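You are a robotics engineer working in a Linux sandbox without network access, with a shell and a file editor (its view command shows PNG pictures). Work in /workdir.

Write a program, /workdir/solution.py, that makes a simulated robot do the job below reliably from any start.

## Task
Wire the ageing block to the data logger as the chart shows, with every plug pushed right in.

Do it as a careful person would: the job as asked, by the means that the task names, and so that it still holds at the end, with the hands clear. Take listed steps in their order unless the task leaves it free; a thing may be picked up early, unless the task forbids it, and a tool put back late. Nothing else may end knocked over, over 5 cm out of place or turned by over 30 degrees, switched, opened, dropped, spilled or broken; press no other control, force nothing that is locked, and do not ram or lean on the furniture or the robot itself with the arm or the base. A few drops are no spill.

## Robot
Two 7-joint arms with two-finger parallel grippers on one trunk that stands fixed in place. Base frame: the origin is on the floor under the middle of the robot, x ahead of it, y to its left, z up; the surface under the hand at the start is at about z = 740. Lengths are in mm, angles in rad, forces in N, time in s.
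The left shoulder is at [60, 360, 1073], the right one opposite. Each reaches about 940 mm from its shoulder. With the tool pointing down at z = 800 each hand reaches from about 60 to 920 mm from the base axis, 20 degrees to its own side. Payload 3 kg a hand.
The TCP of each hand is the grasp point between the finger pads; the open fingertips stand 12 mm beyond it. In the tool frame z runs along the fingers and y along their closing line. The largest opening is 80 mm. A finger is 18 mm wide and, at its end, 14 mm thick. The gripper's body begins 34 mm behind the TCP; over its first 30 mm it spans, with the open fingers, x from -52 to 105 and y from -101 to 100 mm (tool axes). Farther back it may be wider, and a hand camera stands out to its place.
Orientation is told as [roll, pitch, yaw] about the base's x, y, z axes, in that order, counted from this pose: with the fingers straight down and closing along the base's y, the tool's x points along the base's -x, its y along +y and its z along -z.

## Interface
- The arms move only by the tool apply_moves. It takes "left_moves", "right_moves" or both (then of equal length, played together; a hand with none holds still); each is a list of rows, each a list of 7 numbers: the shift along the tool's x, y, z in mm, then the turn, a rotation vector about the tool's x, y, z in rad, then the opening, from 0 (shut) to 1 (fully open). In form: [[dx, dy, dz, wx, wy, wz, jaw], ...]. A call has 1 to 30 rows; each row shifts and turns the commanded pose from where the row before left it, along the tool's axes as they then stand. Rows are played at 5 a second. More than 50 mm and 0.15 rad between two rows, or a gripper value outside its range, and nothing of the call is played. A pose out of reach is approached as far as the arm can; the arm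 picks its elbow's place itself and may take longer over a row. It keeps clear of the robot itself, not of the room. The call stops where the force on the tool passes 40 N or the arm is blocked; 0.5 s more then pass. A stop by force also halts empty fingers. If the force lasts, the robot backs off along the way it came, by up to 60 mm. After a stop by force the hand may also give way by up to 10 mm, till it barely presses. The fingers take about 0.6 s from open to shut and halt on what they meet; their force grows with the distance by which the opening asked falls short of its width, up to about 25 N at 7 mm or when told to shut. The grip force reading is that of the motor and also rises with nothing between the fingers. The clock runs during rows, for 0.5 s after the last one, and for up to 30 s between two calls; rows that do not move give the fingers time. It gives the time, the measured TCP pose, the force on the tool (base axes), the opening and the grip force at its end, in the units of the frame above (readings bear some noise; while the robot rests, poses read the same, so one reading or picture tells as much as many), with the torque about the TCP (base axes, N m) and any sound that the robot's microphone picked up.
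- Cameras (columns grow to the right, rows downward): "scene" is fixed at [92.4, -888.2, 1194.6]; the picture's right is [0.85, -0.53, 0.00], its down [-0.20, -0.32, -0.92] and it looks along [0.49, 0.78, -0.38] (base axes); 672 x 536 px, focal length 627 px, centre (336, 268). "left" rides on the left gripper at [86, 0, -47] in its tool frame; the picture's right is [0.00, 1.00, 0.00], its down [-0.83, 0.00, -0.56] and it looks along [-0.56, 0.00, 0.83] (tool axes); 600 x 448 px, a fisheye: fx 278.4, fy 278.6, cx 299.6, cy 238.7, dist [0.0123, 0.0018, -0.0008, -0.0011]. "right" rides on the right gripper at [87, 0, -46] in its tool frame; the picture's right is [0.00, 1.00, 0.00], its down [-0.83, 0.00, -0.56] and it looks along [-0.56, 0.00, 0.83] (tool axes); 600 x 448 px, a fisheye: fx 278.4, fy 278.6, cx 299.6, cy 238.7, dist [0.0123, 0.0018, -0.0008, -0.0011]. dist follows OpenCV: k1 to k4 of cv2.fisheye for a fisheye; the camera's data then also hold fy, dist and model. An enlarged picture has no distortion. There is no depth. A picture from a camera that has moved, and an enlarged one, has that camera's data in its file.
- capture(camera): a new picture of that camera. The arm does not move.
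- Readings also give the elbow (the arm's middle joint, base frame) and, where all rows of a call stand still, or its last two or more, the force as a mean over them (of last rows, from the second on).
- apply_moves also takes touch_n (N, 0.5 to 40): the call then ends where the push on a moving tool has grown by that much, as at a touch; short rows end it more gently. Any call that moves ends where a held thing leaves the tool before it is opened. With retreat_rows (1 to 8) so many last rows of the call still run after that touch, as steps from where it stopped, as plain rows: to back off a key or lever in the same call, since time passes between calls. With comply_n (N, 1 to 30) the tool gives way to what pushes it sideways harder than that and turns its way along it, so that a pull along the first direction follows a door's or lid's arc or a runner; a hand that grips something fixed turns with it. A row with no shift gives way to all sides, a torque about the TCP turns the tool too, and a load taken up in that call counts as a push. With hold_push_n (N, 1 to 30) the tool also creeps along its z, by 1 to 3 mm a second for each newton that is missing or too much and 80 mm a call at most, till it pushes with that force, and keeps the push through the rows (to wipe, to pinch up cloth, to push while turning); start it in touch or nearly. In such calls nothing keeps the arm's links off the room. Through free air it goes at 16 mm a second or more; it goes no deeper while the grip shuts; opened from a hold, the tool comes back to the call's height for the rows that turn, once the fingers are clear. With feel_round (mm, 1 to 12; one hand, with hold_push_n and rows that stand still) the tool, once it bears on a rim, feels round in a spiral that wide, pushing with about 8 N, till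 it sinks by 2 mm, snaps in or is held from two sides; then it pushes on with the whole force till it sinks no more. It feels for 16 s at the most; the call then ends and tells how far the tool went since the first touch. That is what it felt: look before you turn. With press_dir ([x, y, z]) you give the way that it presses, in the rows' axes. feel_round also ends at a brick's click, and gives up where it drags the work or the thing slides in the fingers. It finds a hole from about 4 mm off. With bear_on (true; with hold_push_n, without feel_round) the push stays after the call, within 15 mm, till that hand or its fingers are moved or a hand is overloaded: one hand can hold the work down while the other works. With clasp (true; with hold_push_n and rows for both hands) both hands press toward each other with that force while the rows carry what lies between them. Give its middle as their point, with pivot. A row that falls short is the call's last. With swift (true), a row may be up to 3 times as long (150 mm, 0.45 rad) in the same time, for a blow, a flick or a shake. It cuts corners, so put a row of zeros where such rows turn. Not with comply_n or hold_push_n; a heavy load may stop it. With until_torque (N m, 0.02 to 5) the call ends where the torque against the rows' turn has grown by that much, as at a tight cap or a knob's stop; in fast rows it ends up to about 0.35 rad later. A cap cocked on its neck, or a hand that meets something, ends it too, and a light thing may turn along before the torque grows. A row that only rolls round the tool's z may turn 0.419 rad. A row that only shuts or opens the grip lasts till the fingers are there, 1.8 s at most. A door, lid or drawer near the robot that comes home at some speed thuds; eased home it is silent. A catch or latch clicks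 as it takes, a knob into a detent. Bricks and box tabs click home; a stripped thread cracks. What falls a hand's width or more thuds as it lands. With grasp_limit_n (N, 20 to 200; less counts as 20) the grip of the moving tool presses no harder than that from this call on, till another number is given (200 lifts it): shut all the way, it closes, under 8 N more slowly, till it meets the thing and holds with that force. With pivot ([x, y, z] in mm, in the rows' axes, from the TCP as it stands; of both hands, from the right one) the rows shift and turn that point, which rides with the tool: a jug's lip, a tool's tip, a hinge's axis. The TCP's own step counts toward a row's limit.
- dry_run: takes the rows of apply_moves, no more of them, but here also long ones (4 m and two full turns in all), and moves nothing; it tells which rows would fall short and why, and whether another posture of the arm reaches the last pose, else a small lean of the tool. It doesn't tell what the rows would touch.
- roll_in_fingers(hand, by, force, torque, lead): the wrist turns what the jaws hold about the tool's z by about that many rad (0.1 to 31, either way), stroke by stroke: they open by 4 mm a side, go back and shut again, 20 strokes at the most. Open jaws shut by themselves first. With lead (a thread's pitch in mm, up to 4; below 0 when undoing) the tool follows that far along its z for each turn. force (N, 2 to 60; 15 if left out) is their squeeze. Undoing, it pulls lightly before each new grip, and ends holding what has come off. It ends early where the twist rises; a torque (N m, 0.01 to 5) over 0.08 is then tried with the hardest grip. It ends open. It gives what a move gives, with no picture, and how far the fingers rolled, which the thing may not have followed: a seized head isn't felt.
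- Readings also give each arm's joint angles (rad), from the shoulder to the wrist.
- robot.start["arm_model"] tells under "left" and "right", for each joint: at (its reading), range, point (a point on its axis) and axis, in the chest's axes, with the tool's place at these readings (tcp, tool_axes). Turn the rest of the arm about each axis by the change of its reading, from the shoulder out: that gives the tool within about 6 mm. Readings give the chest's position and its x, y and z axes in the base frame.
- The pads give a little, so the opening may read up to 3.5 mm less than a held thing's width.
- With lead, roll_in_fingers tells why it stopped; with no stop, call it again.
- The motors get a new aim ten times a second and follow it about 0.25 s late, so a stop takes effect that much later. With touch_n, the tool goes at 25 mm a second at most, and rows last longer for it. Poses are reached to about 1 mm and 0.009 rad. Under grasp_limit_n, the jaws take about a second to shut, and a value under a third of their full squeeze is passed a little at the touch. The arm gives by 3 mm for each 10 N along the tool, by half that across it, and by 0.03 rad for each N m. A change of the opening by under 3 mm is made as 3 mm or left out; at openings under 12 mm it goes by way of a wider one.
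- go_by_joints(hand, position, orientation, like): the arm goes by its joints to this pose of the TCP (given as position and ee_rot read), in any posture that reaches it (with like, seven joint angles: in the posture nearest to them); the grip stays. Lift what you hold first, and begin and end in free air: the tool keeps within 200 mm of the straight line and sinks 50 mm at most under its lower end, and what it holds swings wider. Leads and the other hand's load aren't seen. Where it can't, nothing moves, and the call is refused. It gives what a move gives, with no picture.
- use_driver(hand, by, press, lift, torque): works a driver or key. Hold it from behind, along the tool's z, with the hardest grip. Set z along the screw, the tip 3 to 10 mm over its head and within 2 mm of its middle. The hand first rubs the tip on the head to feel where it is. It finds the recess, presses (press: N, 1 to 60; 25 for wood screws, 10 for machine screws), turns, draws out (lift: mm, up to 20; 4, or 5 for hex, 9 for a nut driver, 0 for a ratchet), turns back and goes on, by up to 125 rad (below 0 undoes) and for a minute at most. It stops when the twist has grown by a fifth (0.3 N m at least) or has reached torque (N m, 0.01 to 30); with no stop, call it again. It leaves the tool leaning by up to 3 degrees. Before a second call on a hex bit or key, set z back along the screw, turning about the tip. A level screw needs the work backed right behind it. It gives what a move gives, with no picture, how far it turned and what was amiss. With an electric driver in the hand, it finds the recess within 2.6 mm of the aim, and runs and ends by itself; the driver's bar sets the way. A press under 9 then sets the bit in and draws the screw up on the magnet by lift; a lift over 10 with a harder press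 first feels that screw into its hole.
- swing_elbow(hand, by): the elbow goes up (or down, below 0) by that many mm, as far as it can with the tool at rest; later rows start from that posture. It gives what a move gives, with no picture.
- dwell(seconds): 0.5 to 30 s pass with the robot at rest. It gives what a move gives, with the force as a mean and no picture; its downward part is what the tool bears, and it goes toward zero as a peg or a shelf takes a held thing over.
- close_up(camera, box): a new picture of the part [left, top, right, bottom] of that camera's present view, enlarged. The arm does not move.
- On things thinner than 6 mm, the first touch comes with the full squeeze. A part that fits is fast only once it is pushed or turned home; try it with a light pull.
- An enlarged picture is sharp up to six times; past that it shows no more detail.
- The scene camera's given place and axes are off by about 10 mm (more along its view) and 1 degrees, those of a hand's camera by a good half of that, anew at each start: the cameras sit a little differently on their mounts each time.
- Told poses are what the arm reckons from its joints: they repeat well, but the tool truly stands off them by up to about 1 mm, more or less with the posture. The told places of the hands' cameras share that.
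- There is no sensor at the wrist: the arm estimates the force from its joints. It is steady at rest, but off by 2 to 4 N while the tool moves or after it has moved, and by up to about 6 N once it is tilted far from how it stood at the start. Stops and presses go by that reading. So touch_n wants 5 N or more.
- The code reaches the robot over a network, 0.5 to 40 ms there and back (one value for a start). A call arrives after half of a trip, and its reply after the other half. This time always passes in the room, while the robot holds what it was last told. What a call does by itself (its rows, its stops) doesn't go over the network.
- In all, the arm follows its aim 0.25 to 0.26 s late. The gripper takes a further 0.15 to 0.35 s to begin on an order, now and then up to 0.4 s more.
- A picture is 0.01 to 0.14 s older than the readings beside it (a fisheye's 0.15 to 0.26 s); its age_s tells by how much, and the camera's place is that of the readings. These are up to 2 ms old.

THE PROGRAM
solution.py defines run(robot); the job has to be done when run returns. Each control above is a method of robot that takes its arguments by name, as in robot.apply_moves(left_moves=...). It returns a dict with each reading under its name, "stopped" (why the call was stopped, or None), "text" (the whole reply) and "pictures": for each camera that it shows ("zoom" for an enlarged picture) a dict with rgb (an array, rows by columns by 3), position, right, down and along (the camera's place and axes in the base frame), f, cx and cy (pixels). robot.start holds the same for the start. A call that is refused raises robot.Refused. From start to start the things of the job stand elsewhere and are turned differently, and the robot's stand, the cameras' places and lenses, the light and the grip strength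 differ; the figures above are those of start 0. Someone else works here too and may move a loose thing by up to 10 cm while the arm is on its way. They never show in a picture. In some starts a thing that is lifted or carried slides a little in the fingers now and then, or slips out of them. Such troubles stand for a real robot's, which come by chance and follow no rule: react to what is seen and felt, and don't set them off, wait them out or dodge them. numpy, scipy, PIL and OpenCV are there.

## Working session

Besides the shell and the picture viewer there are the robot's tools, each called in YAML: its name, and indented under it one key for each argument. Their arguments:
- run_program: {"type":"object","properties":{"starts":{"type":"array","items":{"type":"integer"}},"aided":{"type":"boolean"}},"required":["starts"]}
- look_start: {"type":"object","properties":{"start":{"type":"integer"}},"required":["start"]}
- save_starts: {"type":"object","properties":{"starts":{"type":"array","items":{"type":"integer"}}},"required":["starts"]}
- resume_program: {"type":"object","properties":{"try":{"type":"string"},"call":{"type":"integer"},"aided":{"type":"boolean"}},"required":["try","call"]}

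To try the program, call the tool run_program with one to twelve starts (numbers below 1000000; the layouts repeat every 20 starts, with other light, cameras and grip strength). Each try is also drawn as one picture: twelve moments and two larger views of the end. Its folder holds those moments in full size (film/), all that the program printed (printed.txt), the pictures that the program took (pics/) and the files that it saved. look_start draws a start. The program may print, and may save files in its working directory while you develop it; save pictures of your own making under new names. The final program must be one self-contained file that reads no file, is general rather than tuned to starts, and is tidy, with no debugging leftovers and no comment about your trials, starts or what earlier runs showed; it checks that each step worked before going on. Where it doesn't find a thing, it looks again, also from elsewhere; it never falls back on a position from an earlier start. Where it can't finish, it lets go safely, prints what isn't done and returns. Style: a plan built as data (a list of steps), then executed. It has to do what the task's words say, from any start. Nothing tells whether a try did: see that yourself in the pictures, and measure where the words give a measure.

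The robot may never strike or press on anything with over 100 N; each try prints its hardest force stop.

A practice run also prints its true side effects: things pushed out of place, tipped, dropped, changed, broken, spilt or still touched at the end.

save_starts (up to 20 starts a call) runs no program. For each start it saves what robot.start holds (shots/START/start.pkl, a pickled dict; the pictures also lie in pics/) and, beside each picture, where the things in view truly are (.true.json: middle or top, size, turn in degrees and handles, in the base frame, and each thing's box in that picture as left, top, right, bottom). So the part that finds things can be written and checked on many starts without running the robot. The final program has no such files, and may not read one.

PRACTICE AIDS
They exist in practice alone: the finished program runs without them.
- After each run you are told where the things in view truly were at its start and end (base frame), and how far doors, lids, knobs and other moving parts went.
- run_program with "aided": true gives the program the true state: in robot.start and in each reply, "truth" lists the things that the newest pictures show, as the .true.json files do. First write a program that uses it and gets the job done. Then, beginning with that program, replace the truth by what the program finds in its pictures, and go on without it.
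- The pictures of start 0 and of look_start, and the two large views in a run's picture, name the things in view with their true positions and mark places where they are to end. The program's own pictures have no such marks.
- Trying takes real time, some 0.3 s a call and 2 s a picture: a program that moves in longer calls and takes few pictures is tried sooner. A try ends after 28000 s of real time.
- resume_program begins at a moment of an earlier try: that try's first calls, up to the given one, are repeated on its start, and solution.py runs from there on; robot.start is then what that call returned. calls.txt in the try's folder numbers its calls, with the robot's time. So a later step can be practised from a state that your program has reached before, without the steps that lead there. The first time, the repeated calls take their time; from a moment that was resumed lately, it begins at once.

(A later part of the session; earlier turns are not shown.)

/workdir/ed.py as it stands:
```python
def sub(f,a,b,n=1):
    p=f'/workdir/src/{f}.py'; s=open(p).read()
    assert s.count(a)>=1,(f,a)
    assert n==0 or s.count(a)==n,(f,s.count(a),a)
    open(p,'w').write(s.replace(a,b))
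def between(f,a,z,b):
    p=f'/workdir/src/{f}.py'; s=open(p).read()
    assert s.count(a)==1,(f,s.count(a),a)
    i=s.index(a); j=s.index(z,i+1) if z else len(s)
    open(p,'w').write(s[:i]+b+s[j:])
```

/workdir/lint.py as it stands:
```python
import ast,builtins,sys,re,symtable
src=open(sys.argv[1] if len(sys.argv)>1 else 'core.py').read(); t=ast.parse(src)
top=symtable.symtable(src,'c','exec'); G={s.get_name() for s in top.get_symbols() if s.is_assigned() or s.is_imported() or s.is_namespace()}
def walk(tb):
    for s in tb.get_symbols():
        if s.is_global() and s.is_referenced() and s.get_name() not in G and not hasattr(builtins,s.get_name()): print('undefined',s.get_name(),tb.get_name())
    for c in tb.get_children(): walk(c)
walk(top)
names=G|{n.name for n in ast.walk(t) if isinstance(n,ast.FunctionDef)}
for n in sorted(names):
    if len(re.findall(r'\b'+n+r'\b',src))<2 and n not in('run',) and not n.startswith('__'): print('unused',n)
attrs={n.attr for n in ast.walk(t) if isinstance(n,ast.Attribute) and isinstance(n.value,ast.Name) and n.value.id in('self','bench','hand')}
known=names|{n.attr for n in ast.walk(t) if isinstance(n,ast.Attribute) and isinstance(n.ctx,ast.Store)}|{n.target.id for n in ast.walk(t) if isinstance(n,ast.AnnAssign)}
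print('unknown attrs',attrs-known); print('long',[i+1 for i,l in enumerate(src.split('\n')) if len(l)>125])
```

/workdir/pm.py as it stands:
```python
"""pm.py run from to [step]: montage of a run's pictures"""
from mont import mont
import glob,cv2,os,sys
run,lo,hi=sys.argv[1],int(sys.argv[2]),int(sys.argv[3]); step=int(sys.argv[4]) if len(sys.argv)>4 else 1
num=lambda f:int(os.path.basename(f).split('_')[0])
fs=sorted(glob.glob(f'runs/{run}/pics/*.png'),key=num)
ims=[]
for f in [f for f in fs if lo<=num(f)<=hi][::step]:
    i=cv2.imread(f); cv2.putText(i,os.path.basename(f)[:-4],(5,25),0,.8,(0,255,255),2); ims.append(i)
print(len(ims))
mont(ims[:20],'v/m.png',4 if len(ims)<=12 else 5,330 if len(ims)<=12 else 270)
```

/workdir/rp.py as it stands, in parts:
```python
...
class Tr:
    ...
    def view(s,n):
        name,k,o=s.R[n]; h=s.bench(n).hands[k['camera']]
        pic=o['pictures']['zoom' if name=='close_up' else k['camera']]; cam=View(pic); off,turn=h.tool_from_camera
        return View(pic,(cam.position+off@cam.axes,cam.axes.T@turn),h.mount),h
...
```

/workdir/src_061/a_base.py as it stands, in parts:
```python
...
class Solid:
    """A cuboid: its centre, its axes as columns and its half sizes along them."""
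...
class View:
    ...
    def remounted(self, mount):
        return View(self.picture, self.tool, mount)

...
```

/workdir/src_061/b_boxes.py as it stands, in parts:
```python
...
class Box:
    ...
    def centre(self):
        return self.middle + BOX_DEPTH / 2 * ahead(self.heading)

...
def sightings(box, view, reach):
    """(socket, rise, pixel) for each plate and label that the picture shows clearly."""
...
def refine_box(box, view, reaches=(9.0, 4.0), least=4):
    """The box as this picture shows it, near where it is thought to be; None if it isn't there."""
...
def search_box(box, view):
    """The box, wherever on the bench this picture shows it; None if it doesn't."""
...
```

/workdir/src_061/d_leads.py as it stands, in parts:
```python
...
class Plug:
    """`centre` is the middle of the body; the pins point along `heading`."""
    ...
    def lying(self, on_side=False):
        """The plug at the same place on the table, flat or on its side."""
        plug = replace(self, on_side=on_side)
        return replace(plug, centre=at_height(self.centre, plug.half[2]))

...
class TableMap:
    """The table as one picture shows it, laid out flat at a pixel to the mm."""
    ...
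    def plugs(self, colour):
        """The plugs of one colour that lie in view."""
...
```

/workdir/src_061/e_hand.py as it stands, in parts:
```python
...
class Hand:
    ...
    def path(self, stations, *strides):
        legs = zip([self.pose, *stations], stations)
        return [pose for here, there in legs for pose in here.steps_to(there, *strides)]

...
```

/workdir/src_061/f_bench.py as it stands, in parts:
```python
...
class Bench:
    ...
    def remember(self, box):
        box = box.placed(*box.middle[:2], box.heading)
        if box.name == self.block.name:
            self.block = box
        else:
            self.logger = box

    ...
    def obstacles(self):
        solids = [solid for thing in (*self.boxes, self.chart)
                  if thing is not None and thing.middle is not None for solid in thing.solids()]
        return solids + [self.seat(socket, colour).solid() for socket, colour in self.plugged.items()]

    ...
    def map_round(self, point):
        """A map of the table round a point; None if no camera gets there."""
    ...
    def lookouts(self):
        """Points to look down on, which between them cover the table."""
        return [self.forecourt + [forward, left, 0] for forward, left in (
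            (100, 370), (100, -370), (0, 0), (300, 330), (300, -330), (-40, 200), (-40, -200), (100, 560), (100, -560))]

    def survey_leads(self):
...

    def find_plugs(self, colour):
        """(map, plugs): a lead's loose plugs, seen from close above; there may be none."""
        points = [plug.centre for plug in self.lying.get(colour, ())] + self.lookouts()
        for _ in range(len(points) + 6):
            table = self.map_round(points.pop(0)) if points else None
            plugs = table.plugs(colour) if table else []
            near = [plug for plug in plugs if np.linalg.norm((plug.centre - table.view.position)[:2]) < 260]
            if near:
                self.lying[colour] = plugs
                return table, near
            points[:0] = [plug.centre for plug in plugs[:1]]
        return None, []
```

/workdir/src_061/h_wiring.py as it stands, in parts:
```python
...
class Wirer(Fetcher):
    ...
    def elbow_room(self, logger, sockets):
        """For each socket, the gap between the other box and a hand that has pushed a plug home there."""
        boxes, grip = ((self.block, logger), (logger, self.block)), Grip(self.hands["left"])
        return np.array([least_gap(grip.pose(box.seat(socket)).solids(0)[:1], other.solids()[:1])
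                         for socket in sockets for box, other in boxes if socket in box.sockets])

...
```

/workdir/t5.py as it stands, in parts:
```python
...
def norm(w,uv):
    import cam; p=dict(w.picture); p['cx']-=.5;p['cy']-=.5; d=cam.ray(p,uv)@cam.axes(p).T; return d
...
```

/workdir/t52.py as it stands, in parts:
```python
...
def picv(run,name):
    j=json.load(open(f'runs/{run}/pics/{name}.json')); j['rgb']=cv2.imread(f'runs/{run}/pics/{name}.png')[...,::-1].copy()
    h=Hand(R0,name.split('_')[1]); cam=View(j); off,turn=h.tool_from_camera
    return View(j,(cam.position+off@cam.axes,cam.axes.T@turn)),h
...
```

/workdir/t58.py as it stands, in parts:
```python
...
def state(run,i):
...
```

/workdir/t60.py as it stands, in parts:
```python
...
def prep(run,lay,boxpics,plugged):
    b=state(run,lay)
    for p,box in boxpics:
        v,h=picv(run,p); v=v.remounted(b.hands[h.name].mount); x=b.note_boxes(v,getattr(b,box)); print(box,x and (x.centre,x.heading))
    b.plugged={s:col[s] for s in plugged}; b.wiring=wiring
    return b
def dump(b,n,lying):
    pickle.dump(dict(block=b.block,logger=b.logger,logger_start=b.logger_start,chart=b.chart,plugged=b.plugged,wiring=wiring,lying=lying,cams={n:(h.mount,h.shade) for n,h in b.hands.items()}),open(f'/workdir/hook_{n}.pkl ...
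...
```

View /workdir/v/a.png

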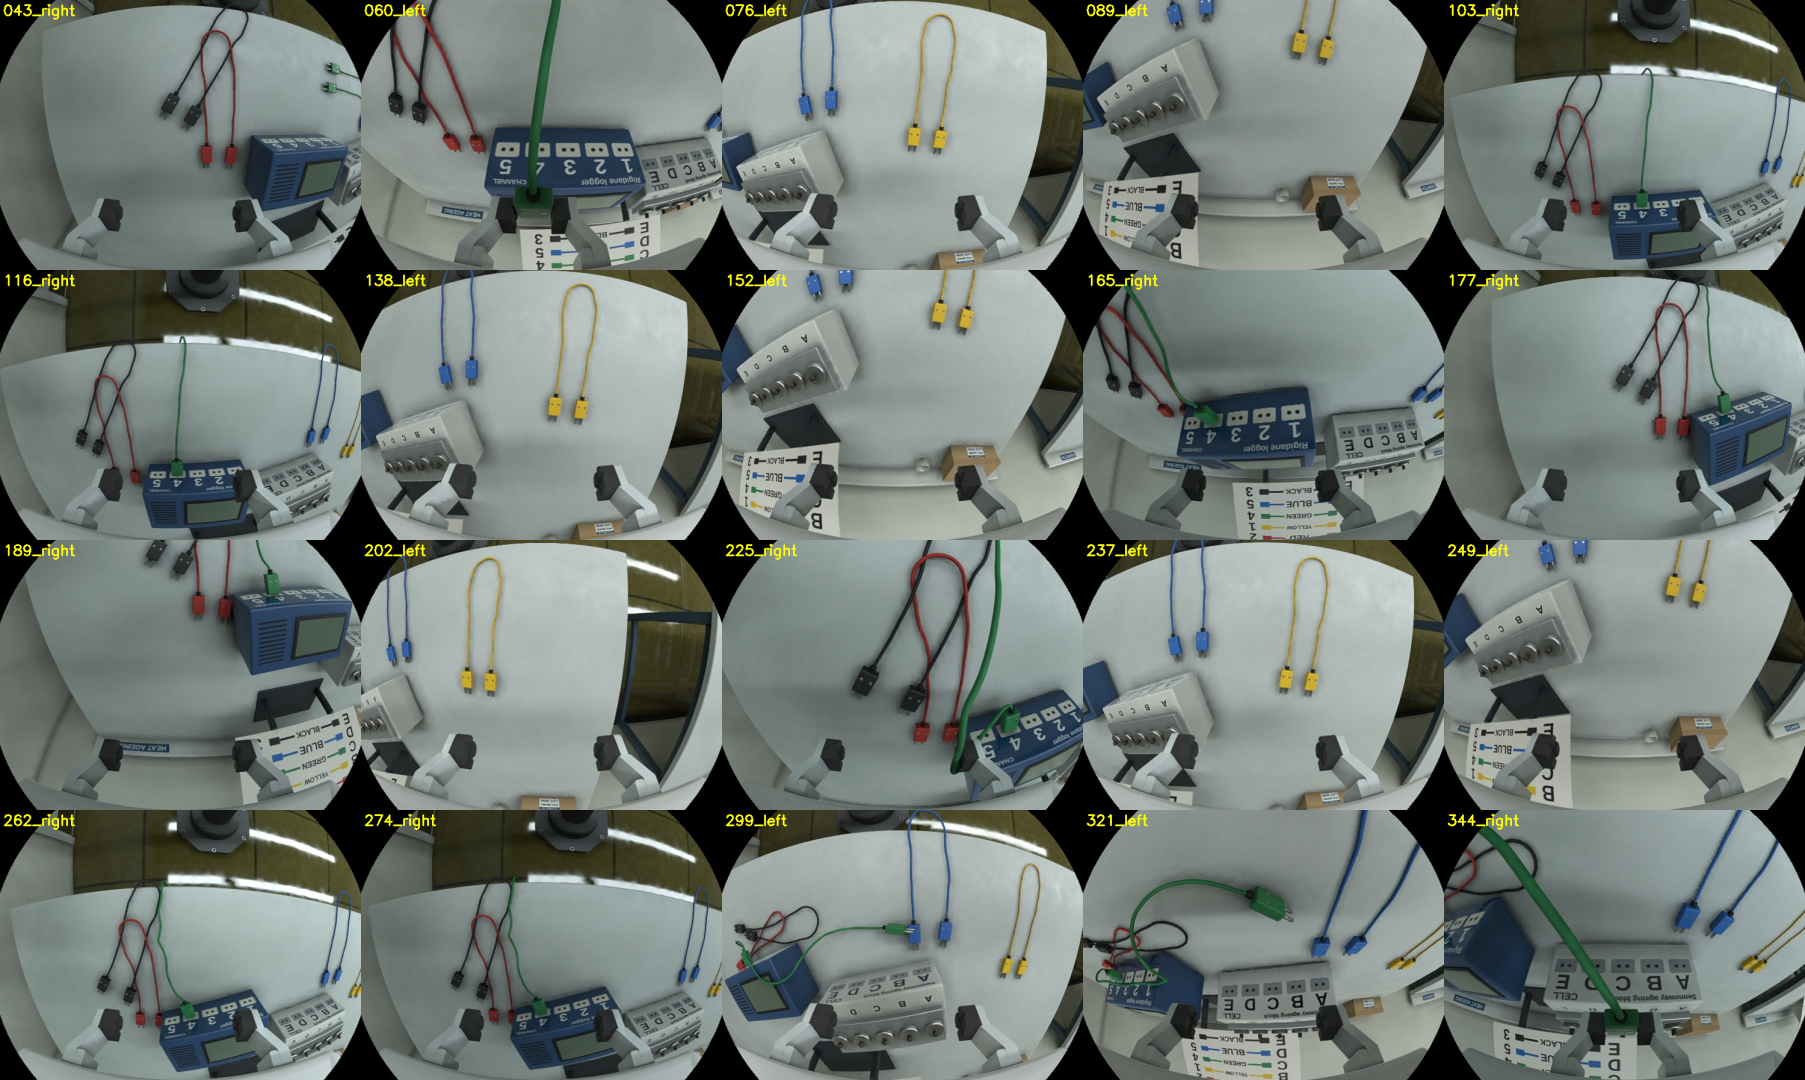

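View /workdir/v/m.png

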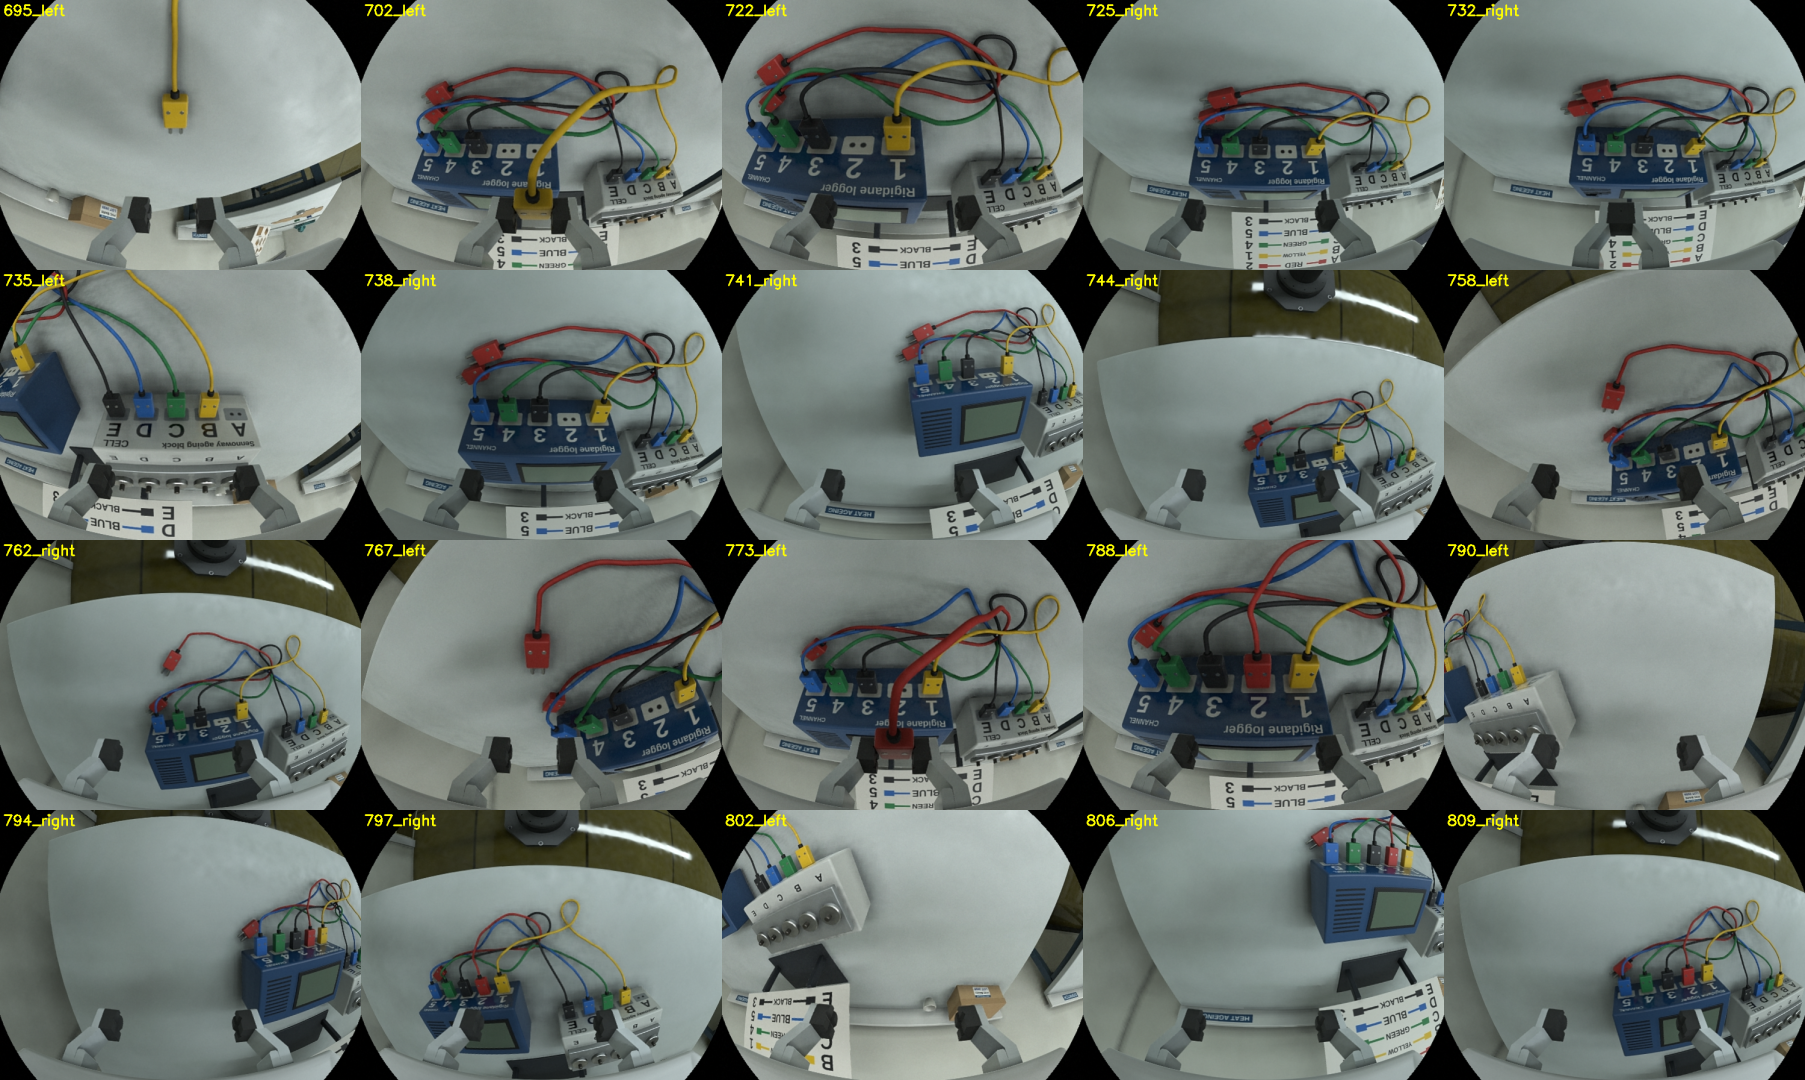

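```bash
cd /workdir; python pm.py 061_start328 22 71; cp v/m.png v/a.png; cat > t61.py <<'EOF'
from t58 import *
import sys
def survey(run,lay,names):
    b=state(run,lay); print(run,b.forecourt)
    b.wiring=dict(red=('A','2'),yellow=('B','1'),green=('C','4'),blue=('D','5'),black=('E','3'))
    for p in names:
        v,h=picv(run,p); H=b.hands[h.name]; v=v.remounted(H.mount); pos,A=v.tool
        fingers=[Solid(pos+A@[0,s*54,-14],A,np.array([11,15,26])) for s in(-1,1)]
        t=TableMap(v,H.shade,b.obstacles()+fingers,380)
        for c in b.wiring:
            ps=t.plugs(c); print(p,c,[(pl.centre[:2].round(),round(pl.heading),pl.on_side) for pl in ps])
    return b
if __name__=='__main__':
    survey('061_start328',8,['038_left','043_right','048_left'])
EOF
python t61.py; sed -n 231,240p src/f_bench.py
```

```text
11
061_start328 [610.   16.9 785. ]
038_left red []
038_left yellow [(array([738., 414.]), -5, False), (array([744., 464.]), -6, False)]
038_left green []
038_left blue [(array([666., 260.]), -3, False), (array([673., 204.]), 8, False)]
038_left black []
043_right red [(array([ 772., -298.]), 4, False), (array([ 775., -248.]), 0, False)]
043_right yellow []
043_right green [(array([608.,   9.]), 94, False)]
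043_right blue []
043_right black [(array([ 696., -327.]), -31, False), (array([ 674., -368.]), -29, False)]
048_left red [(array([ 772., -297.]), 1, False)]
048_left yellow []
048_left green [(array([556.,  19.]), -90, False), (array([605.,   9.]), -86, False)]
048_left blue [(array([675., 204.]), 6, False), (array([668., 260.]), -6, False)]
048_left black [(array([ 695., -326.]), -36, False), (array([ 673., -366.]), -36, False)]
    def survey_leads(self):
        for point in self.lookouts():
            table = self.map_round(point)
            for colour in self.wiring if table else ():
                plugs = table.plugs(colour)
                if len(plugs) > len(self.lying.get(colour, ())):
                    self.lying[colour] = plugs
            if self.lying.keys() == self.wiring.keys():
                return
```

View /workdir/v/a.png

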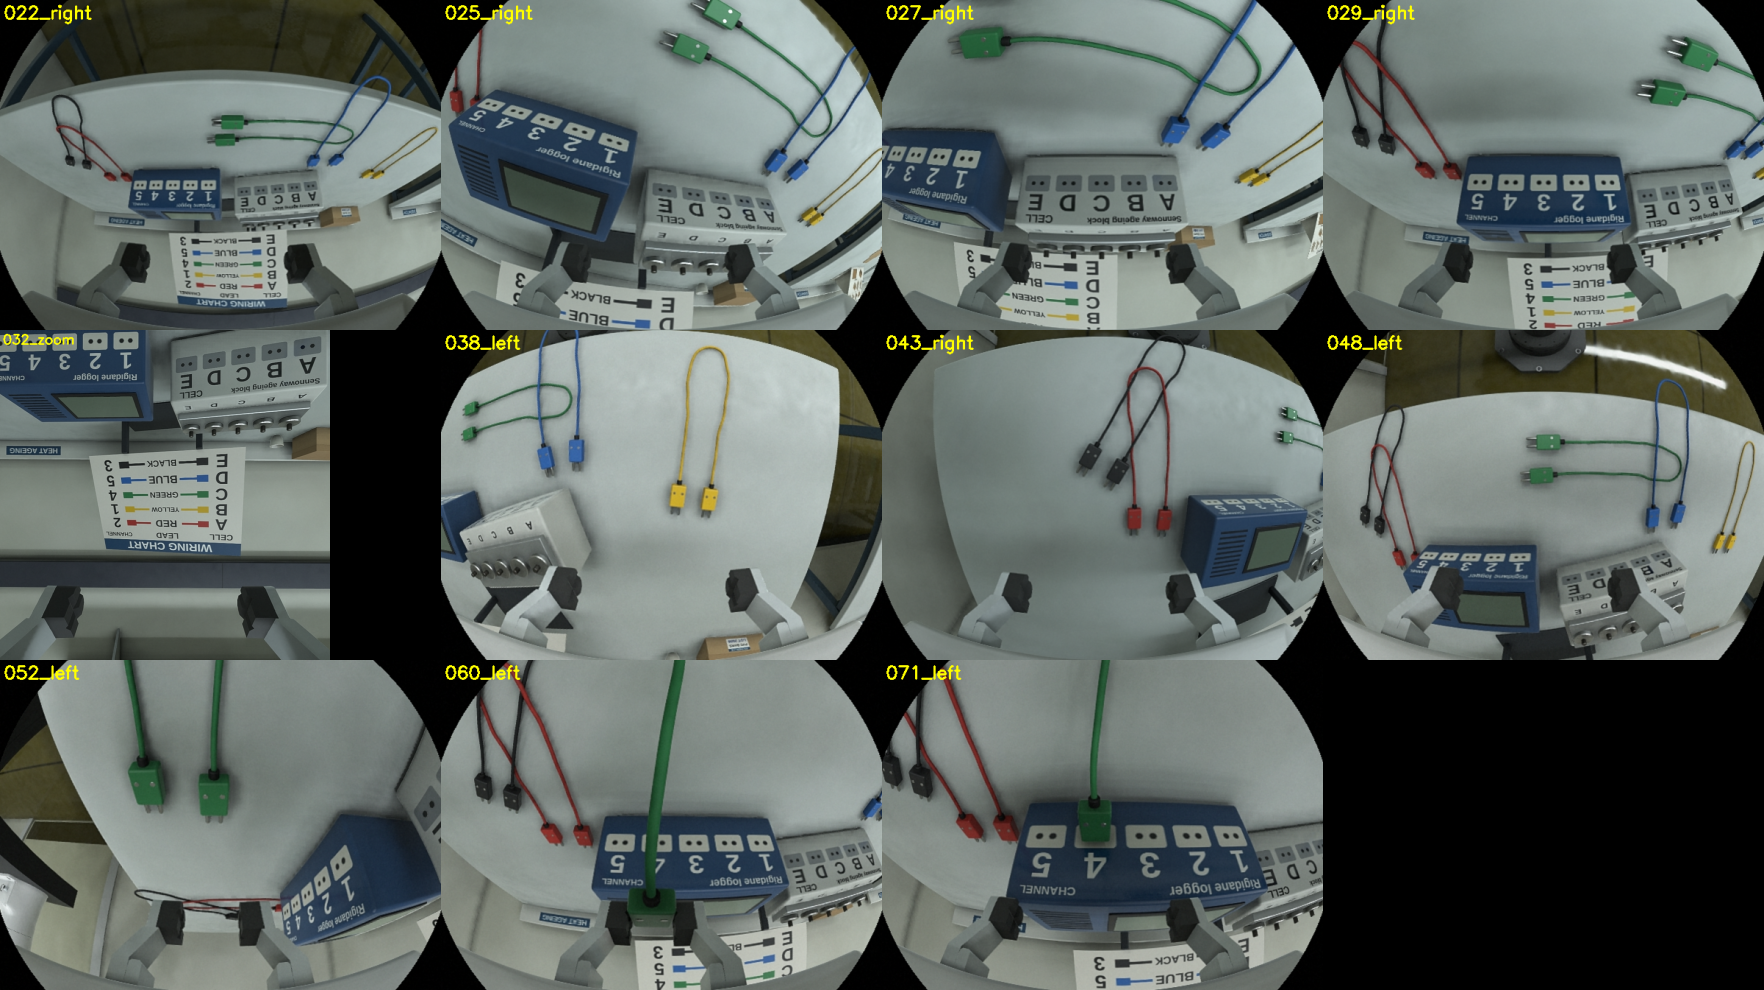

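```bash
cd /workdir; python - <<'EOF'
from ed import *
between('f_bench','    def survey_leads','    def find_plugs','''    def survey_leads(self):
        """Look at both sides and the middle at least; from afar a plug may seem to point the other way."""
        best = {}
        for count, point in enumerate(self.lookouts(), 1):
            table = self.map_round(point)
            for colour in self.wiring if table else ():
                plugs = table.plugs(colour)
                merit = any(map(table.is_near, plugs)), len(plugs)
                if merit > best.get(colour, (False, 0)):
                    best[colour], self.lying[colour] = merit, plugs
            if count >= 3 and self.lying.keys() == self.wiring.keys():
                return

''')
sub('f_bench','near = [plug for plug in plugs if np.linalg.norm((plug.centre - table.view.position)[:2]) < 260]','near = [plug for plug in plugs if table.is_near(plug)]')
EOF
grep -n "    def " src/d_leads.py; sed -n '/^class TableMap/,/def outside/p' src/d_leads.py | head -60
cat > t62.py <<'EOF'
from t58 import *
for run,lo,hi in(('061_start331',100,960),('058_start231',100,600)):
    b=state(run,11); print(run,b.logger.centre,b.logger.heading,b.block.centre,b.block.heading)
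    for f in sorted(glob.glob(f'runs/{run}/pics/*t.png')):
        name=os.path.basename(f)[:-4]
        if not lo<int(name.split('_')[0])<hi: continue
        v,h=picv(run,name); v=v.remounted(b.hands[h.name].mount); p,A=v.tool
        if not(120<p[2]-740<160 and abs((p-b.logger.middle)[1])<130 and A[0,2]>.25): continue
        x=refine_box(b.logger,v) or search_box(b.logger,v); k=refine_box(b.block,v)
        if x: b.remember(x); print(name,p,x.centre[:2],'%.1f'%x.heading,len(sightings(x,v,3)),b.elbow_room(x,'1'),k and (k.centre[:2],round(float(k.heading),1)))
EOF
python t62.py; sed -n '/def elbow_room/,/def holds/p' src/h_wiring.py
```

```text
23:    def axes(self):
27:    def half(self):
30:    def lying(self, on_side=False):
35:    def point(self, forward):
38:    def solid(self):
133:    def __init__(self, view, shade, solids, reach):
148:    def at(self, layer, points):
154:    def plugs(self, colour):
173:    def stands_alone(self, flat, plug):
181:    def shadows(self, points):
186:    def behind(self, solids):
194:    def taken_by(self, plug):
199:    def outside(self, layer, middle, heading, length, width):
204:    def tail(self, image, plug):
211:    def cord(self, plug):
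233:    def under(self, course):
class TableMap:
    """The table as one picture shows it, laid out flat at a pixel to the mm."""

    def __init__(self, view, shade, solids, reach):
        self.view = view
        self.points = flat_grid(at_height(view.position, 3.0), 2 * reach, 1)
        self.shades = view.rgb.astype(np.float32) / shade
        self.flat = view.sample(self.points, self.shades)
        shown = view.shows(self.points)
        self.hidden = hidden = shown & (view.sample(self.points, view.covered(solids)) > 0)
        level = grey(self.flat)
        lit = cv2.blur(cv2.morphologyEx(level, cv2.MORPH_CLOSE, np.ones((45, 45))), (15, 15))
        self.tinted = np.linalg.norm(cv2.blur(self.flat - level[..., None], (3, 3)), axis=-1) > 0.12
        plain = shown & ~self.tinted & (level > 0.42) & (level < 1.5) & (level > 0.6 * lit)
        self.top = reshaped(plain | hidden, 11, -41, 91) & shown & ~hidden
        self.bare = self.top & plain
        self.empty = self.bare | shown & ~hidden & ~self.top    # bare, or beyond the edge

    def at(self, layer, points):
        """A layer's values under some points; zero off the map."""
        pixels = np.round(np.asarray(points)[..., 1::-1] - self.points[0, 0, 1::-1]).astype(int)
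        inside = ((pixels >= 0) & (pixels < len(layer))).all(axis=-1)
        return layer[tuple(np.moveaxis(np.clip(pixels, 0, len(layer) - 1), -1, 0))] * inside

    def plugs(self, colour):
        """The plugs of one colour that lie in view."""
        image, flat = likeness(self.shades, colour), likeness(self.flat, colour)
        blobs = (cv2.blur(flat, (13, 13)) - cv2.blur(flat, (41, 41))) * reshaped((flat > 0.45) & self.top, 5, -9)
        found = []
        for _ in range(10):
            _, strength, _, (column, row) = cv2.minMaxLoc(blobs)
            if strength < 0.12:
                break
            guess = Plug(colour, at_height(self.points[row, column], PLUG_HEIGHT / 2), 0.0)
            plug, _ = fit_lying(self.view, image, guess, (8, 8, 0, 62, 0), stiffness=0.0)
            plug = max(plug, replace(plug, heading=wrap(plug.heading + 180)), key=lambda way: self.tail(image, way))
            if (all(np.linalg.norm(plug.centre - other.centre) > 12 for other in found) and self.tail(image, plug) > 0.5
                    and looks_solid(self.view, image, plug) and self.stands_alone(flat, plug)):
                found.append(plug)
            blobs[self.behind([Solid(plug.centre, plug.axes, plug.half + [3, 2, 0])])] = 0
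            cv2.circle(blobs, (column, row), 9, 0, -1)
        return found

    def stands_alone(self, flat, plug):
        """Whether table surrounds a plug, and not more of its colour, as in a tangle or a dark gap."""
        body, near, far = (self.behind([Solid(plug.centre, plug.axes, plug.half + [margin, margin, 0])])
                           for margin in (0, 2, 9))
        ring = far & ~near & ~self.hidden
        return (ring.sum() > 0.5 * (far & ~near).sum() and self.top[ring].mean() > 0.7
                and flat[ring].mean() < flat[body].mean() - 0.3)

    def shadows(self, points):
        """Where points above the table appear on the map."""
        eye = self.view.position
        return eye + (points - eye) * (self.points[0, 0, 2] - eye[2]) / (points - eye)[..., 2:]

    def behind(self, solids):
        """The part of the map that some cuboids hide."""
        mask = np.zeros(self.top.shape, np.uint8)
        for solid in solids:
061_start331 [ 829.5 -141.9  785. ] -1.5863713427210175 [771.9  96.  785. ] -1.3571392656825765
111_right [ 684.3 -177.8  887. ] [ 829.5 -142.1] -1.7 8 [-18.1] None
120_right [ 736.7 -179.2  860.5] [ 830.5 -142.4] -1.7 9 [-18.3] None
122_right [ 655.  -136.   891.2] [ 829.5 -142. ] -1.6 9 [-17.7] (array([771.4,  95.4]), -1.4)
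130_right [ 655.4 -138.4  891. ] [ 832.4 -170.4] 2.4 9 [-16.6] (array([771.8,  96.4]), -1.3)
143_right [ 688.1 -136.4  887.3] [ 833.  -170.7] 2.3 9 [-17.2] (array([771.9,  95.7]), -1.4)
153_right [ 740.4 -133.3  861.1] [ 834.4 -170.5] 1.8 8 [-18.5] None
179_right [ 534.  -298.3  860.5] [ 831.3 -170.7] 1.5 5 [-16.4] (array([771. ,  97.2]), -1.3)
266_right [ 658.5 -176.8  890.4] [ 834.5 -170.4] 1.7 8 [-17.7] (array([772.7,  96.4]), -1.3)
272_right [ 660.3 -176.9  891.4] [ 836.1 -193.6] 5.1 8 [9.8] (array([772. ,  96.8]), -1.3)
357_right [ 683.7 -117.6  883.9] [ 836.8 -193.5] 5.0 6 [9.6] None
377_right [ 686.4 -125.3  887.6] [ 837.6 -193.7] 4.5 7 [8.9] None
386_right [ 687.9 -124.9  887. ] [ 839.6 -192.2] 3.3 6 [5.4] None
406_right [ 692.1 -119.9  887.2] [ 839.8 -192.3] 3.2 7 [5.3] None
423_right [ 665.3 -202.2  891. ] [ 839.4 -192.2] 2.8 8 [4.6] None
425_right [ 664.6 -201.4  891. ] [ 839.3 -191.7] 3.0 8 [4.4] None
432_right [ 664.8 -200.8  890.9] [ 842.9 -192.7] 5.0 8 [8.5] None
444_right [ 693.1 -125.2  887.7] [ 843.5 -192.3] 4.9 8 [8.] None
463_right [ 693.  -124.4  887.5] [ 844.8 -191.9] 4.0 6 [6.] None
471_right [ 696.1 -121.8  887.9] [ 845.8 -192.3] 3.6 6 [5.8] None
490_right [ 697.6 -121.2  887.3] [ 845.6 -191.8] 3.7 6 [5.4] None
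506_right [ 670.5 -202.7  891.9] [ 844.6 -191.8] 3.8 8 [5.6] None
508_right [ 670.7 -202.6  890.8] [ 844.8 -191.7] 3.8 8 [5.7] None
514_right [ 670.7 -203.2  891.7] [ 844.5 -191.6] 3.6 8 [5.1] None
516_right [ 670.2 -202.7  890.5] [ 844.9 -191.8] 3.6 8 [5.4] None
523_right [ 670.  -202.5  890.6] [ 849.7 -193. ] 6.8 8 [11.9] None
535_right [ 698.  -131.2  887. ] [ 851.5 -192.4] 6.7 7 [11.1] None
555_right [ 699.2 -129.7  888. ] [ 852.2 -190.9] 7.0 6 [10.] None
563_right [ 700.8 -128.4  887.5] [ 854.3 -190.8] 5.2 6 [6.8] None
577_right [ 679.9 -206.8  890.5] [ 853.5 -191. ] 5.0 8 [6.6] None
660_right [ 717.  -282.9  887. ] [ 852.7 -191.2] 5.1 6 [7.1] None
670_right [ 768.1 -278.7  860.8] [ 854.7 -191.4] 5.6 7 [8.] None
681_right [ 710.2 -202.5  886.4] [ 854.6 -191.1] 5.6 7 [7.8] None
690_right [ 761.8 -200.4  861.1] [ 855.9 -191. ] 5.7 6 [7.8] None
713_right [ 680.  -207.4  891.4] [ 854.9 -190.6] 5.8 6 [7.7] None
719_right [ 681.2 -205.9  892.3] [ 853.1 -159.6] 4.9 6 [-17.6] None
727_right [ 678.8 -173.5  890.6] [ 853.5 -159.4] 4.9 6 [-18.] None
733_right [ 679.6 -175.7  891.4] [ 857.9 -184.5] 8.8 6 [6.8] None
736_right [ 684.6 -212.   890.8] [ 857.7 -184.4] 8.6 6 [6.5] None
742_right [ 685.  -211.8  891.1] [ 862.4 -203.1] 11.3 6 [30.1] None
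767_right [ 690.5 -237.2  890.2] [ 862.2 -202.8] 11.3 6 [29.9] None
886_left [ 615.3 -114.4  860.1] [ 861.7 -204.5] 10.8 5 [30.7] None
891_right [ 691.1 -237.7  890.1] [ 863.  -203.6] 11.0 6 [30.2] None
925_right [ 705.5 -153.6  886.3] [ 863.2 -202.8] 11.2 5 [29.6] None
934_right [ 756.9 -142.3  860.9] [ 864.8 -202.4] 10.5 5 [27.8] None
936_right [ 691.4 -236.2  890.7] [ 863.6 -202.9] 10.4 5 [28.2] None
942_right [ 691.6 -231.7  891.2] [ 861.3 -176.4] 9.0 5 [-0.9] None
944_right [ 688.5 -202.1  891.8] [ 861.3 -176.1] 8.9 5 [-1.4] None
950_right [ 687.9 -200.4  891. ] [ 859.7 -153. ] 7.5 5 [-17.6] None
958_right [ 729.9 -167.5  899.9] [ 860.  -153.3] 7.3 5 [-18.1] None
058_start231 [ 828.6 -140.5  785. ] -1.325746755578378 [771.2  97.1 785. ] -0.8313959577115267
109_right [ 683.4 -176.1  888.1] [ 828.6 -140.4] -1.3 9 [-18.4] None
119_right [ 737.1 -179.   861.8] [ 830.  -141.1] -0.8 9 [-18.7] None
121_right [ 653.4 -135.8  891.6] [ 829.7 -141.1] -0.6 9 [-18.2] (array([770.5,  97.5]), -1.1)
129_right [ 655.  -140.7  891.2] [ 831.7 -166.4] 3.3 9 [-15.7] (array([770.4,  97.3]), -1.1)
142_right [ 686.2 -134.2  888.1] [ 832.2 -166.1] 3.2 7 [-16.1] (array([770.7,  97.8]), -1.1)
152_right [ 738.2 -130.7  861.6] [ 833.5 -166.2] 2.6 8 [-17.5] None
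178_right [ 532.4 -295.4  860.7] [ 831.4 -164.5] 2.9 6 [-15.9] (array([768.8,  98.9]), -1.1)
265_right [ 656.3 -174.7  891.5] [ 832.6 -165.6] 2.6 8 [-16.8] (array([770.1,  98.2]), -1.2)
271_right [ 658.1 -174.9  892.3] [ 836.2 -191.1] 6.1 8 [9.9] (array([770.2,  98.1]), -1.1)
356_right [ 685.  -126.4  887.3] [ 836.9 -191.2] 6.1 8 [9.9] (array([771.2,  99.4]), -1.0)
378_right [ 684.8 -125.8  887.2] [ 838.9 -191.5] 4.7 8 [7.9] (array([770.7,  98. ]), -1.1)
387_right [ 689.7 -123.6  888.3] [ 842.9 -191. ] 2.8 8 [4.3] (array([770.8,  98. ]), -1.1)
407_right [ 695.9 -117.5  888.7] [ 845.3 -191. ] 1.4 8 [2.1] (array([770.8,  97.6]), -1.1)
425_right [ 669.7 -195.3  891.3] [ 847.2 -191.7] -0.0 8 [0.8] None
427_right [ 671.7 -191.1  891. ] [ 847.  -190.5] 0.1 8 [-0.2] None
433_right [ 671.9 -188.8  891.5] [ 855.2 -192.4] 4.6 8 [8.3] None
446_right [ 704.9 -124.1  888. ] [ 856.  -191.9] 4.6 8 [8.] (array([771.4,  99. ]), -1.0)
454_right [ 758.6 -119.4  861.7] [ 857.7 -191.4] 3.7 7 [6.] None
538_right [ 720.7 -282.3  887.5] [ 856.7 -191.3] 3.5 7 [5.5] None
548_right [ 769.  -276.8  862. ] [ 858.2 -191.5] 4.3 6 [7.] None
559_right [ 712.9 -199.8  888.6] [ 858.2 -191. ] 4.5 4 [6.8] None
568_right [ 764.7 -197.8  861.7] [ 859.  -191.1] 4.4 5 [6.7] None
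591_right [ 683.8 -204.2  891.4] [ 858.4 -191.1] 4.4 5 [6.7] None
598_right [ 683.3 -201.7  891.9] [ 857.8 -163.4] 3.6 5 [-18.3] None
    def elbow_room(self, logger, sockets):
        """For each socket, the gap between the other box and a hand that has pushed a plug home there."""
        boxes, grip = ((self.block, logger), (logger, self.block)), Grip(self.hands["left"])
        return np.array([least_gap(grip.pose(box.seat(socket)).solids(0)[:1], other.solids()[:1])
                         for socket in sockets for box, other in boxes if socket in box.sockets])

    def make_room(self, socket):
        """The hand is wider than a socket row's margin, so the other box must not stand too proud."""
        waiting = [socket] + [other for box in self.boxes for other in box.sockets if other not in self.plugged]
        weights = np.r_[6.0, np.full(len(waiting) - 1, 1.0)]

        def cost(logger):
            lack = np.maximum([[8.0], [13.0]] - self.elbow_room(logger, waiting), 0)
            return [1.0, 0.5] @ lack @ weights + self.strayed(logger) ** 2 / 80

        for enough in np.linspace(6.0, LEAST_ROOM, 10):
            if self.elbow_room(self.logger, [socket])[0] > enough or not self.nudge(cost):
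                break
        if self.elbow_room(self.logger, [socket])[0] < LEAST_ROOM:
            raise Trouble(f"there is no room for the hand at socket {socket}")

    def strayed(self, logger):
        """How far the logger is from its first place; a degree of turn counts as 2 mm."""
        start = self.logger_start or self.logger
        return np.linalg.norm([np.linalg.norm(logger.centre - start.centre), 2.0 * (logger.heading - start.heading)], 4)

    def restore_logger(self):
        for _ in range(6):
            if self.strayed(self.logger) < STRAY_LIMIT - 7 or not self.nudge(self.strayed):
                break
        if self.strayed(self.logger) > STRAY_LIMIT:
            raise Trouble("the logger is not back in its place")

    def strokes(self, cost):
        """(cost afterwards, hand, side, left, length) for the strokes that the logger could be given.

        None of them takes it so near the block that the fingers no longer get in between, or far toward the chart.
        """
        def room(logger):
            return np.array([*(least_gap(logger.solids(), thing.solids()) for thing in (self.block, self.chart)),
                             self.logger_start.centre[0] - logger.centre[0]])

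        for side, left in [*product((0, 180), range(-80, 81, 20)), *product((90, -90), range(-45, 46, 15))]:
            hand = next((hand for hand in (self.hands["right"], self.hands["left"])
                         if self.stroke_for(hand, side, left, 24)), None)
            logger = self.logger
            least = np.minimum(room(logger) - 1, [26.0 if side == 90 else 4.0, 4.0, -PUSH_LIMIT])
            for length in range(4, 100, 4) if hand else ():
                logger = logger.pushed(side, left, 4)
                if (room(logger) < least).any():
                    break
                yield cost(logger) + 0.05 * length, hand, side, left, length

    def stroke_for(self, hand, *stroke):
        """(start, end) of a stroke that this hand reaches and has room for; None if it can't make it."""
        for start, end in self.logger.stroke_poses(hand, *stroke):
            if hand.fitted(start.at(SAFE_HEIGHT)) and hand.fitted(end) and self.clearance([start], 0) > 1:
                return start, end
        return None

    def nudge(self, cost):
        """Give the logger the stroke of the shut fingers that lowers `cost` most; tells whether any does."""
        self.relocate(self.hands["right"], self.logger)
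        self.logger_start = self.logger_start or self.logger
        best = min(self.strokes(cost), key=lambda stroke: stroke[0], default=None)
        if best is None or best[0] > cost(self.logger) - 1:
            return False
        _, hand, side, left, length = best
        start, end = next(filter(None, (self.stroke_for(hand, side, left, min(length, most)) for most in (32, 24))))
        self.travel(hand, start.at(SAFE_HEIGHT), opening=0)
        hand.move(start, stride=10, touch_n=12)
        hand.feel(end, stride=4)
        hand.unlock()
        eased = replace(hand.pose, position=hand.tool[0] - 4 * ahead(self.logger.heading + side))
        hand.move(eased, eased.at(SAFE_HEIGHT), stride=20)
        self.relocate(hand, self.logger)
        return True

    def holds(self, hand, socket):
```

```bash
cd /workdir; python - <<'EOF'
from ed import *
sub('d_leads','''    def stands_alone(self''','''    def is_near(self, plug):
        """Whether the camera looks down on a plug steeply enough to tell how it lies."""
        return np.linalg.norm((plug.centre - self.view.position)[:2]) < 260

    def stands_alone(self''')
EOF
python -c "import dv"; python lint.py
python - <<'EOF'
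import glob,os
fs=sorted(glob.glob('/workdir/runs/061_start331/pics/*.png'),key=lambda f:int(os.path.basename(f).split('_')[0]))[3:]
cs=[l.split() for l in open('/workdir/runs/061_start331/calls.txt') if 'capture' in l or 'close_up' in l]
print([(os.path.basename(f),c[:2]) for f,c in zip(fs,cs) if 350<int(os.path.basename(f).split('_')[0])<410])
EOF
sed -n 325,375p runs/061_start331/calls.txt | awk '{printf "%s:%s:%s ", $1,$2,substr($4,1,4)}'
cat > t63.py <<'EOF'
exec(open('t60.py').read().split("run='058_start239'")[0])
b=prep('061_start331',11,[('272_right','logger'),('377_right','logger')],'ABC24'); dump(b,331,{'yellow':[Plug('yellow',np.array([600,0,746.5]),-60.)]})
EOF
python t63.py; cat rec.py | head -70
```

```text
unknown attrs set()
long []
[('351_right.png', ['308', '553.2']), ('357_right.png', ['314', '568.2']), ('377_right.png', ['332', '614.9']), ('386_right.png', ['341', '633.5']), ('406_right.png', ['359', '674.5'])]
325:601.4:appl 326:603.4:appl 327:604.7:appl 328:608.5:appl 329:610.2:appl 330:613.7:appl 331:614.8:appl 332:614.9:capt 333:618.5:appl 334:625.9:appl 335:626.9:appl 336:627.7:appl 337:629.5:appl 338:630.6:appl 339:632.4:appl 340:633.5:appl 341:633.5:capt 342:637.1:appl 343:642.0:appl 344:643.6:appl 345:644.7:appl 346:647.3:appl 347:649.8:appl 348:654.1:appl 349:656.3:appl 350:658.2:appl 351:660.0:appl 352:661.7:appl 353:663.6:appl 354:665.0:appl 355:668.7:appl 356:670.6:appl 357:673.4:appl 358:674.5:appl 359:674.5:capt 360:678.2:appl 361:682.7:appl 362:683.6:appl 363:685.6:appl 364:686.5:appl 365:687.3:appl 366:688.2:appl 367:691.2:appl 368:692.9:appl 369:694.5:appl 370:696.2:appl 371:697.3:appl 372:698.7:appl 373:700.2:appl 374:700.3:capt 375:702.6:appl logger (array([ 836.1, -193.6,  785.1]), np.float64(5.071845512601742))
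logger (array([ 837.6, -193.7,  784.1]), np.float64(4.529635259295225))
"""dev: robot proxy that logs and records"""
import pickle,numpy as np,os,time,builtins,sys,traceback
LOG=open('log.txt','a',buffering=1)
def L(*a): print(*a,file=LOG)
LIMIT=[1e9]
class Halt(Exception): pass
class Rec:
    def __init__(s,robot):
        s.t0=time.time(); s._r=robot; s.start=robot.start; s.Refused=robot.Refused; s.n=0; s.npic=0; s.truth=[]
        s.f=open('rec.pkl','wb'); pickle.dump(('start',{},dict(robot.start)),s.f)
    def __getattr__(s,name):
        fn=getattr(s._r,name)
        def call(**k):
            if time.time()-s.t0>LIMIT[0]: raise Halt
            o=fn(**k); s.n+=1
            pickle.dump((name,k,o),s.f); s.f.flush()
            who=[f.name for f in traceback.extract_stack()[:-1] if f.filename.endswith('core.py') and f.name not in('move','feel','fly','look','run','look_from','travel')][-2:]
            if name=='apply_moves':
                h='left' if 'left_moves' in k else 'right'
                L(f'#{s.n}','/'.join(who),h[0],len(k[h+'_moves']),o[h+'_position'],np.degrees(o[h+'_ee_rot']).round().astype(int).tolist(),'F',o[h+'_force'],'w',o[h+'_gripper_width'],o['stopped'] or '',[l for l in o['text'].split('\n') if 'sound' in l or 'heard' in l or 'felt' in l or 'short' in l] or '')
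            elif name=='dry_run': L(f'#{s.n}','dry',o['text'][:150])
            elif name=='go_by_joints': L(f'#{s.n}','/'.join(who),name,o[k['hand']+'_position'],o[k['hand']+'_joint angles'])
            else: L(f'#{s.n}','/'.join(who),name,k.get('camera',''))
            s.truth=o.get('truth',s.truth)
            return o
        return call
def checkpoint(b,r,tag):
    for h in b.hands.values(): h.robot=None
    b.refusal=None
    rep={n:h.reply for n,h in b.hands.items()}
    pickle.dump((r.n,b),open(f'state_{tag}.pkl','wb'))
    for h in b.hands.values(): h.robot=r
    b.refusal=r.Refused
    L(f'== checkpoint {tag} call {r.n}')
def restore(r,tr,tag):
    r.n,b=pickle.load(open(f'/workdir/runs/{tr}/state_{tag}.pkl','rb'))
    for h in b.hands.values(): h.robot=r
    b.refusal=r.Refused
    return b
```

```bash
cd /workdir && cmp solution.py good061.py && echo same && wc -l solution.py core.py && diff solution.py core.py; python lint.py | tail -5
```

```text
same
  2035 solution.py
  2042 core.py
  4077 total
667a668,671
>     def is_near(self, plug):
>         """Whether the camera looks down on a plug steeply enough to tell how it lies."""
>         return np.linalg.norm((plug.centre - self.view.position)[:2]) < 260
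> 
1178c1182,1184
<         for point in self.lookouts():
---
>         """Look at both sides and the middle at least; from afar a plug may seem to point the other way."""
>         best = {}
>         for count, point in enumerate(self.lookouts(), 1):
1182,1184c1188,1191
<                 if len(plugs) > len(self.lying.get(colour, ())):
<                     self.lying[colour] = plugs
<             if self.lying.keys() == self.wiring.keys():
---
>                 merit = any(map(table.is_near, plugs)), len(plugs)
>                 if merit > best.get(colour, (False, 0)):
>                     best[colour], self.lying[colour] = merit, plugs
>             if count >= 3 and self.lying.keys() == self.wiring.keys():
1193c1200
<             near = [plug for plug in plugs if np.linalg.norm((plug.centre - table.view.position)[:2]) < 260]
---
>             near = [plug for plug in plugs if table.is_near(plug)]
unknown attrs set()
long []
```

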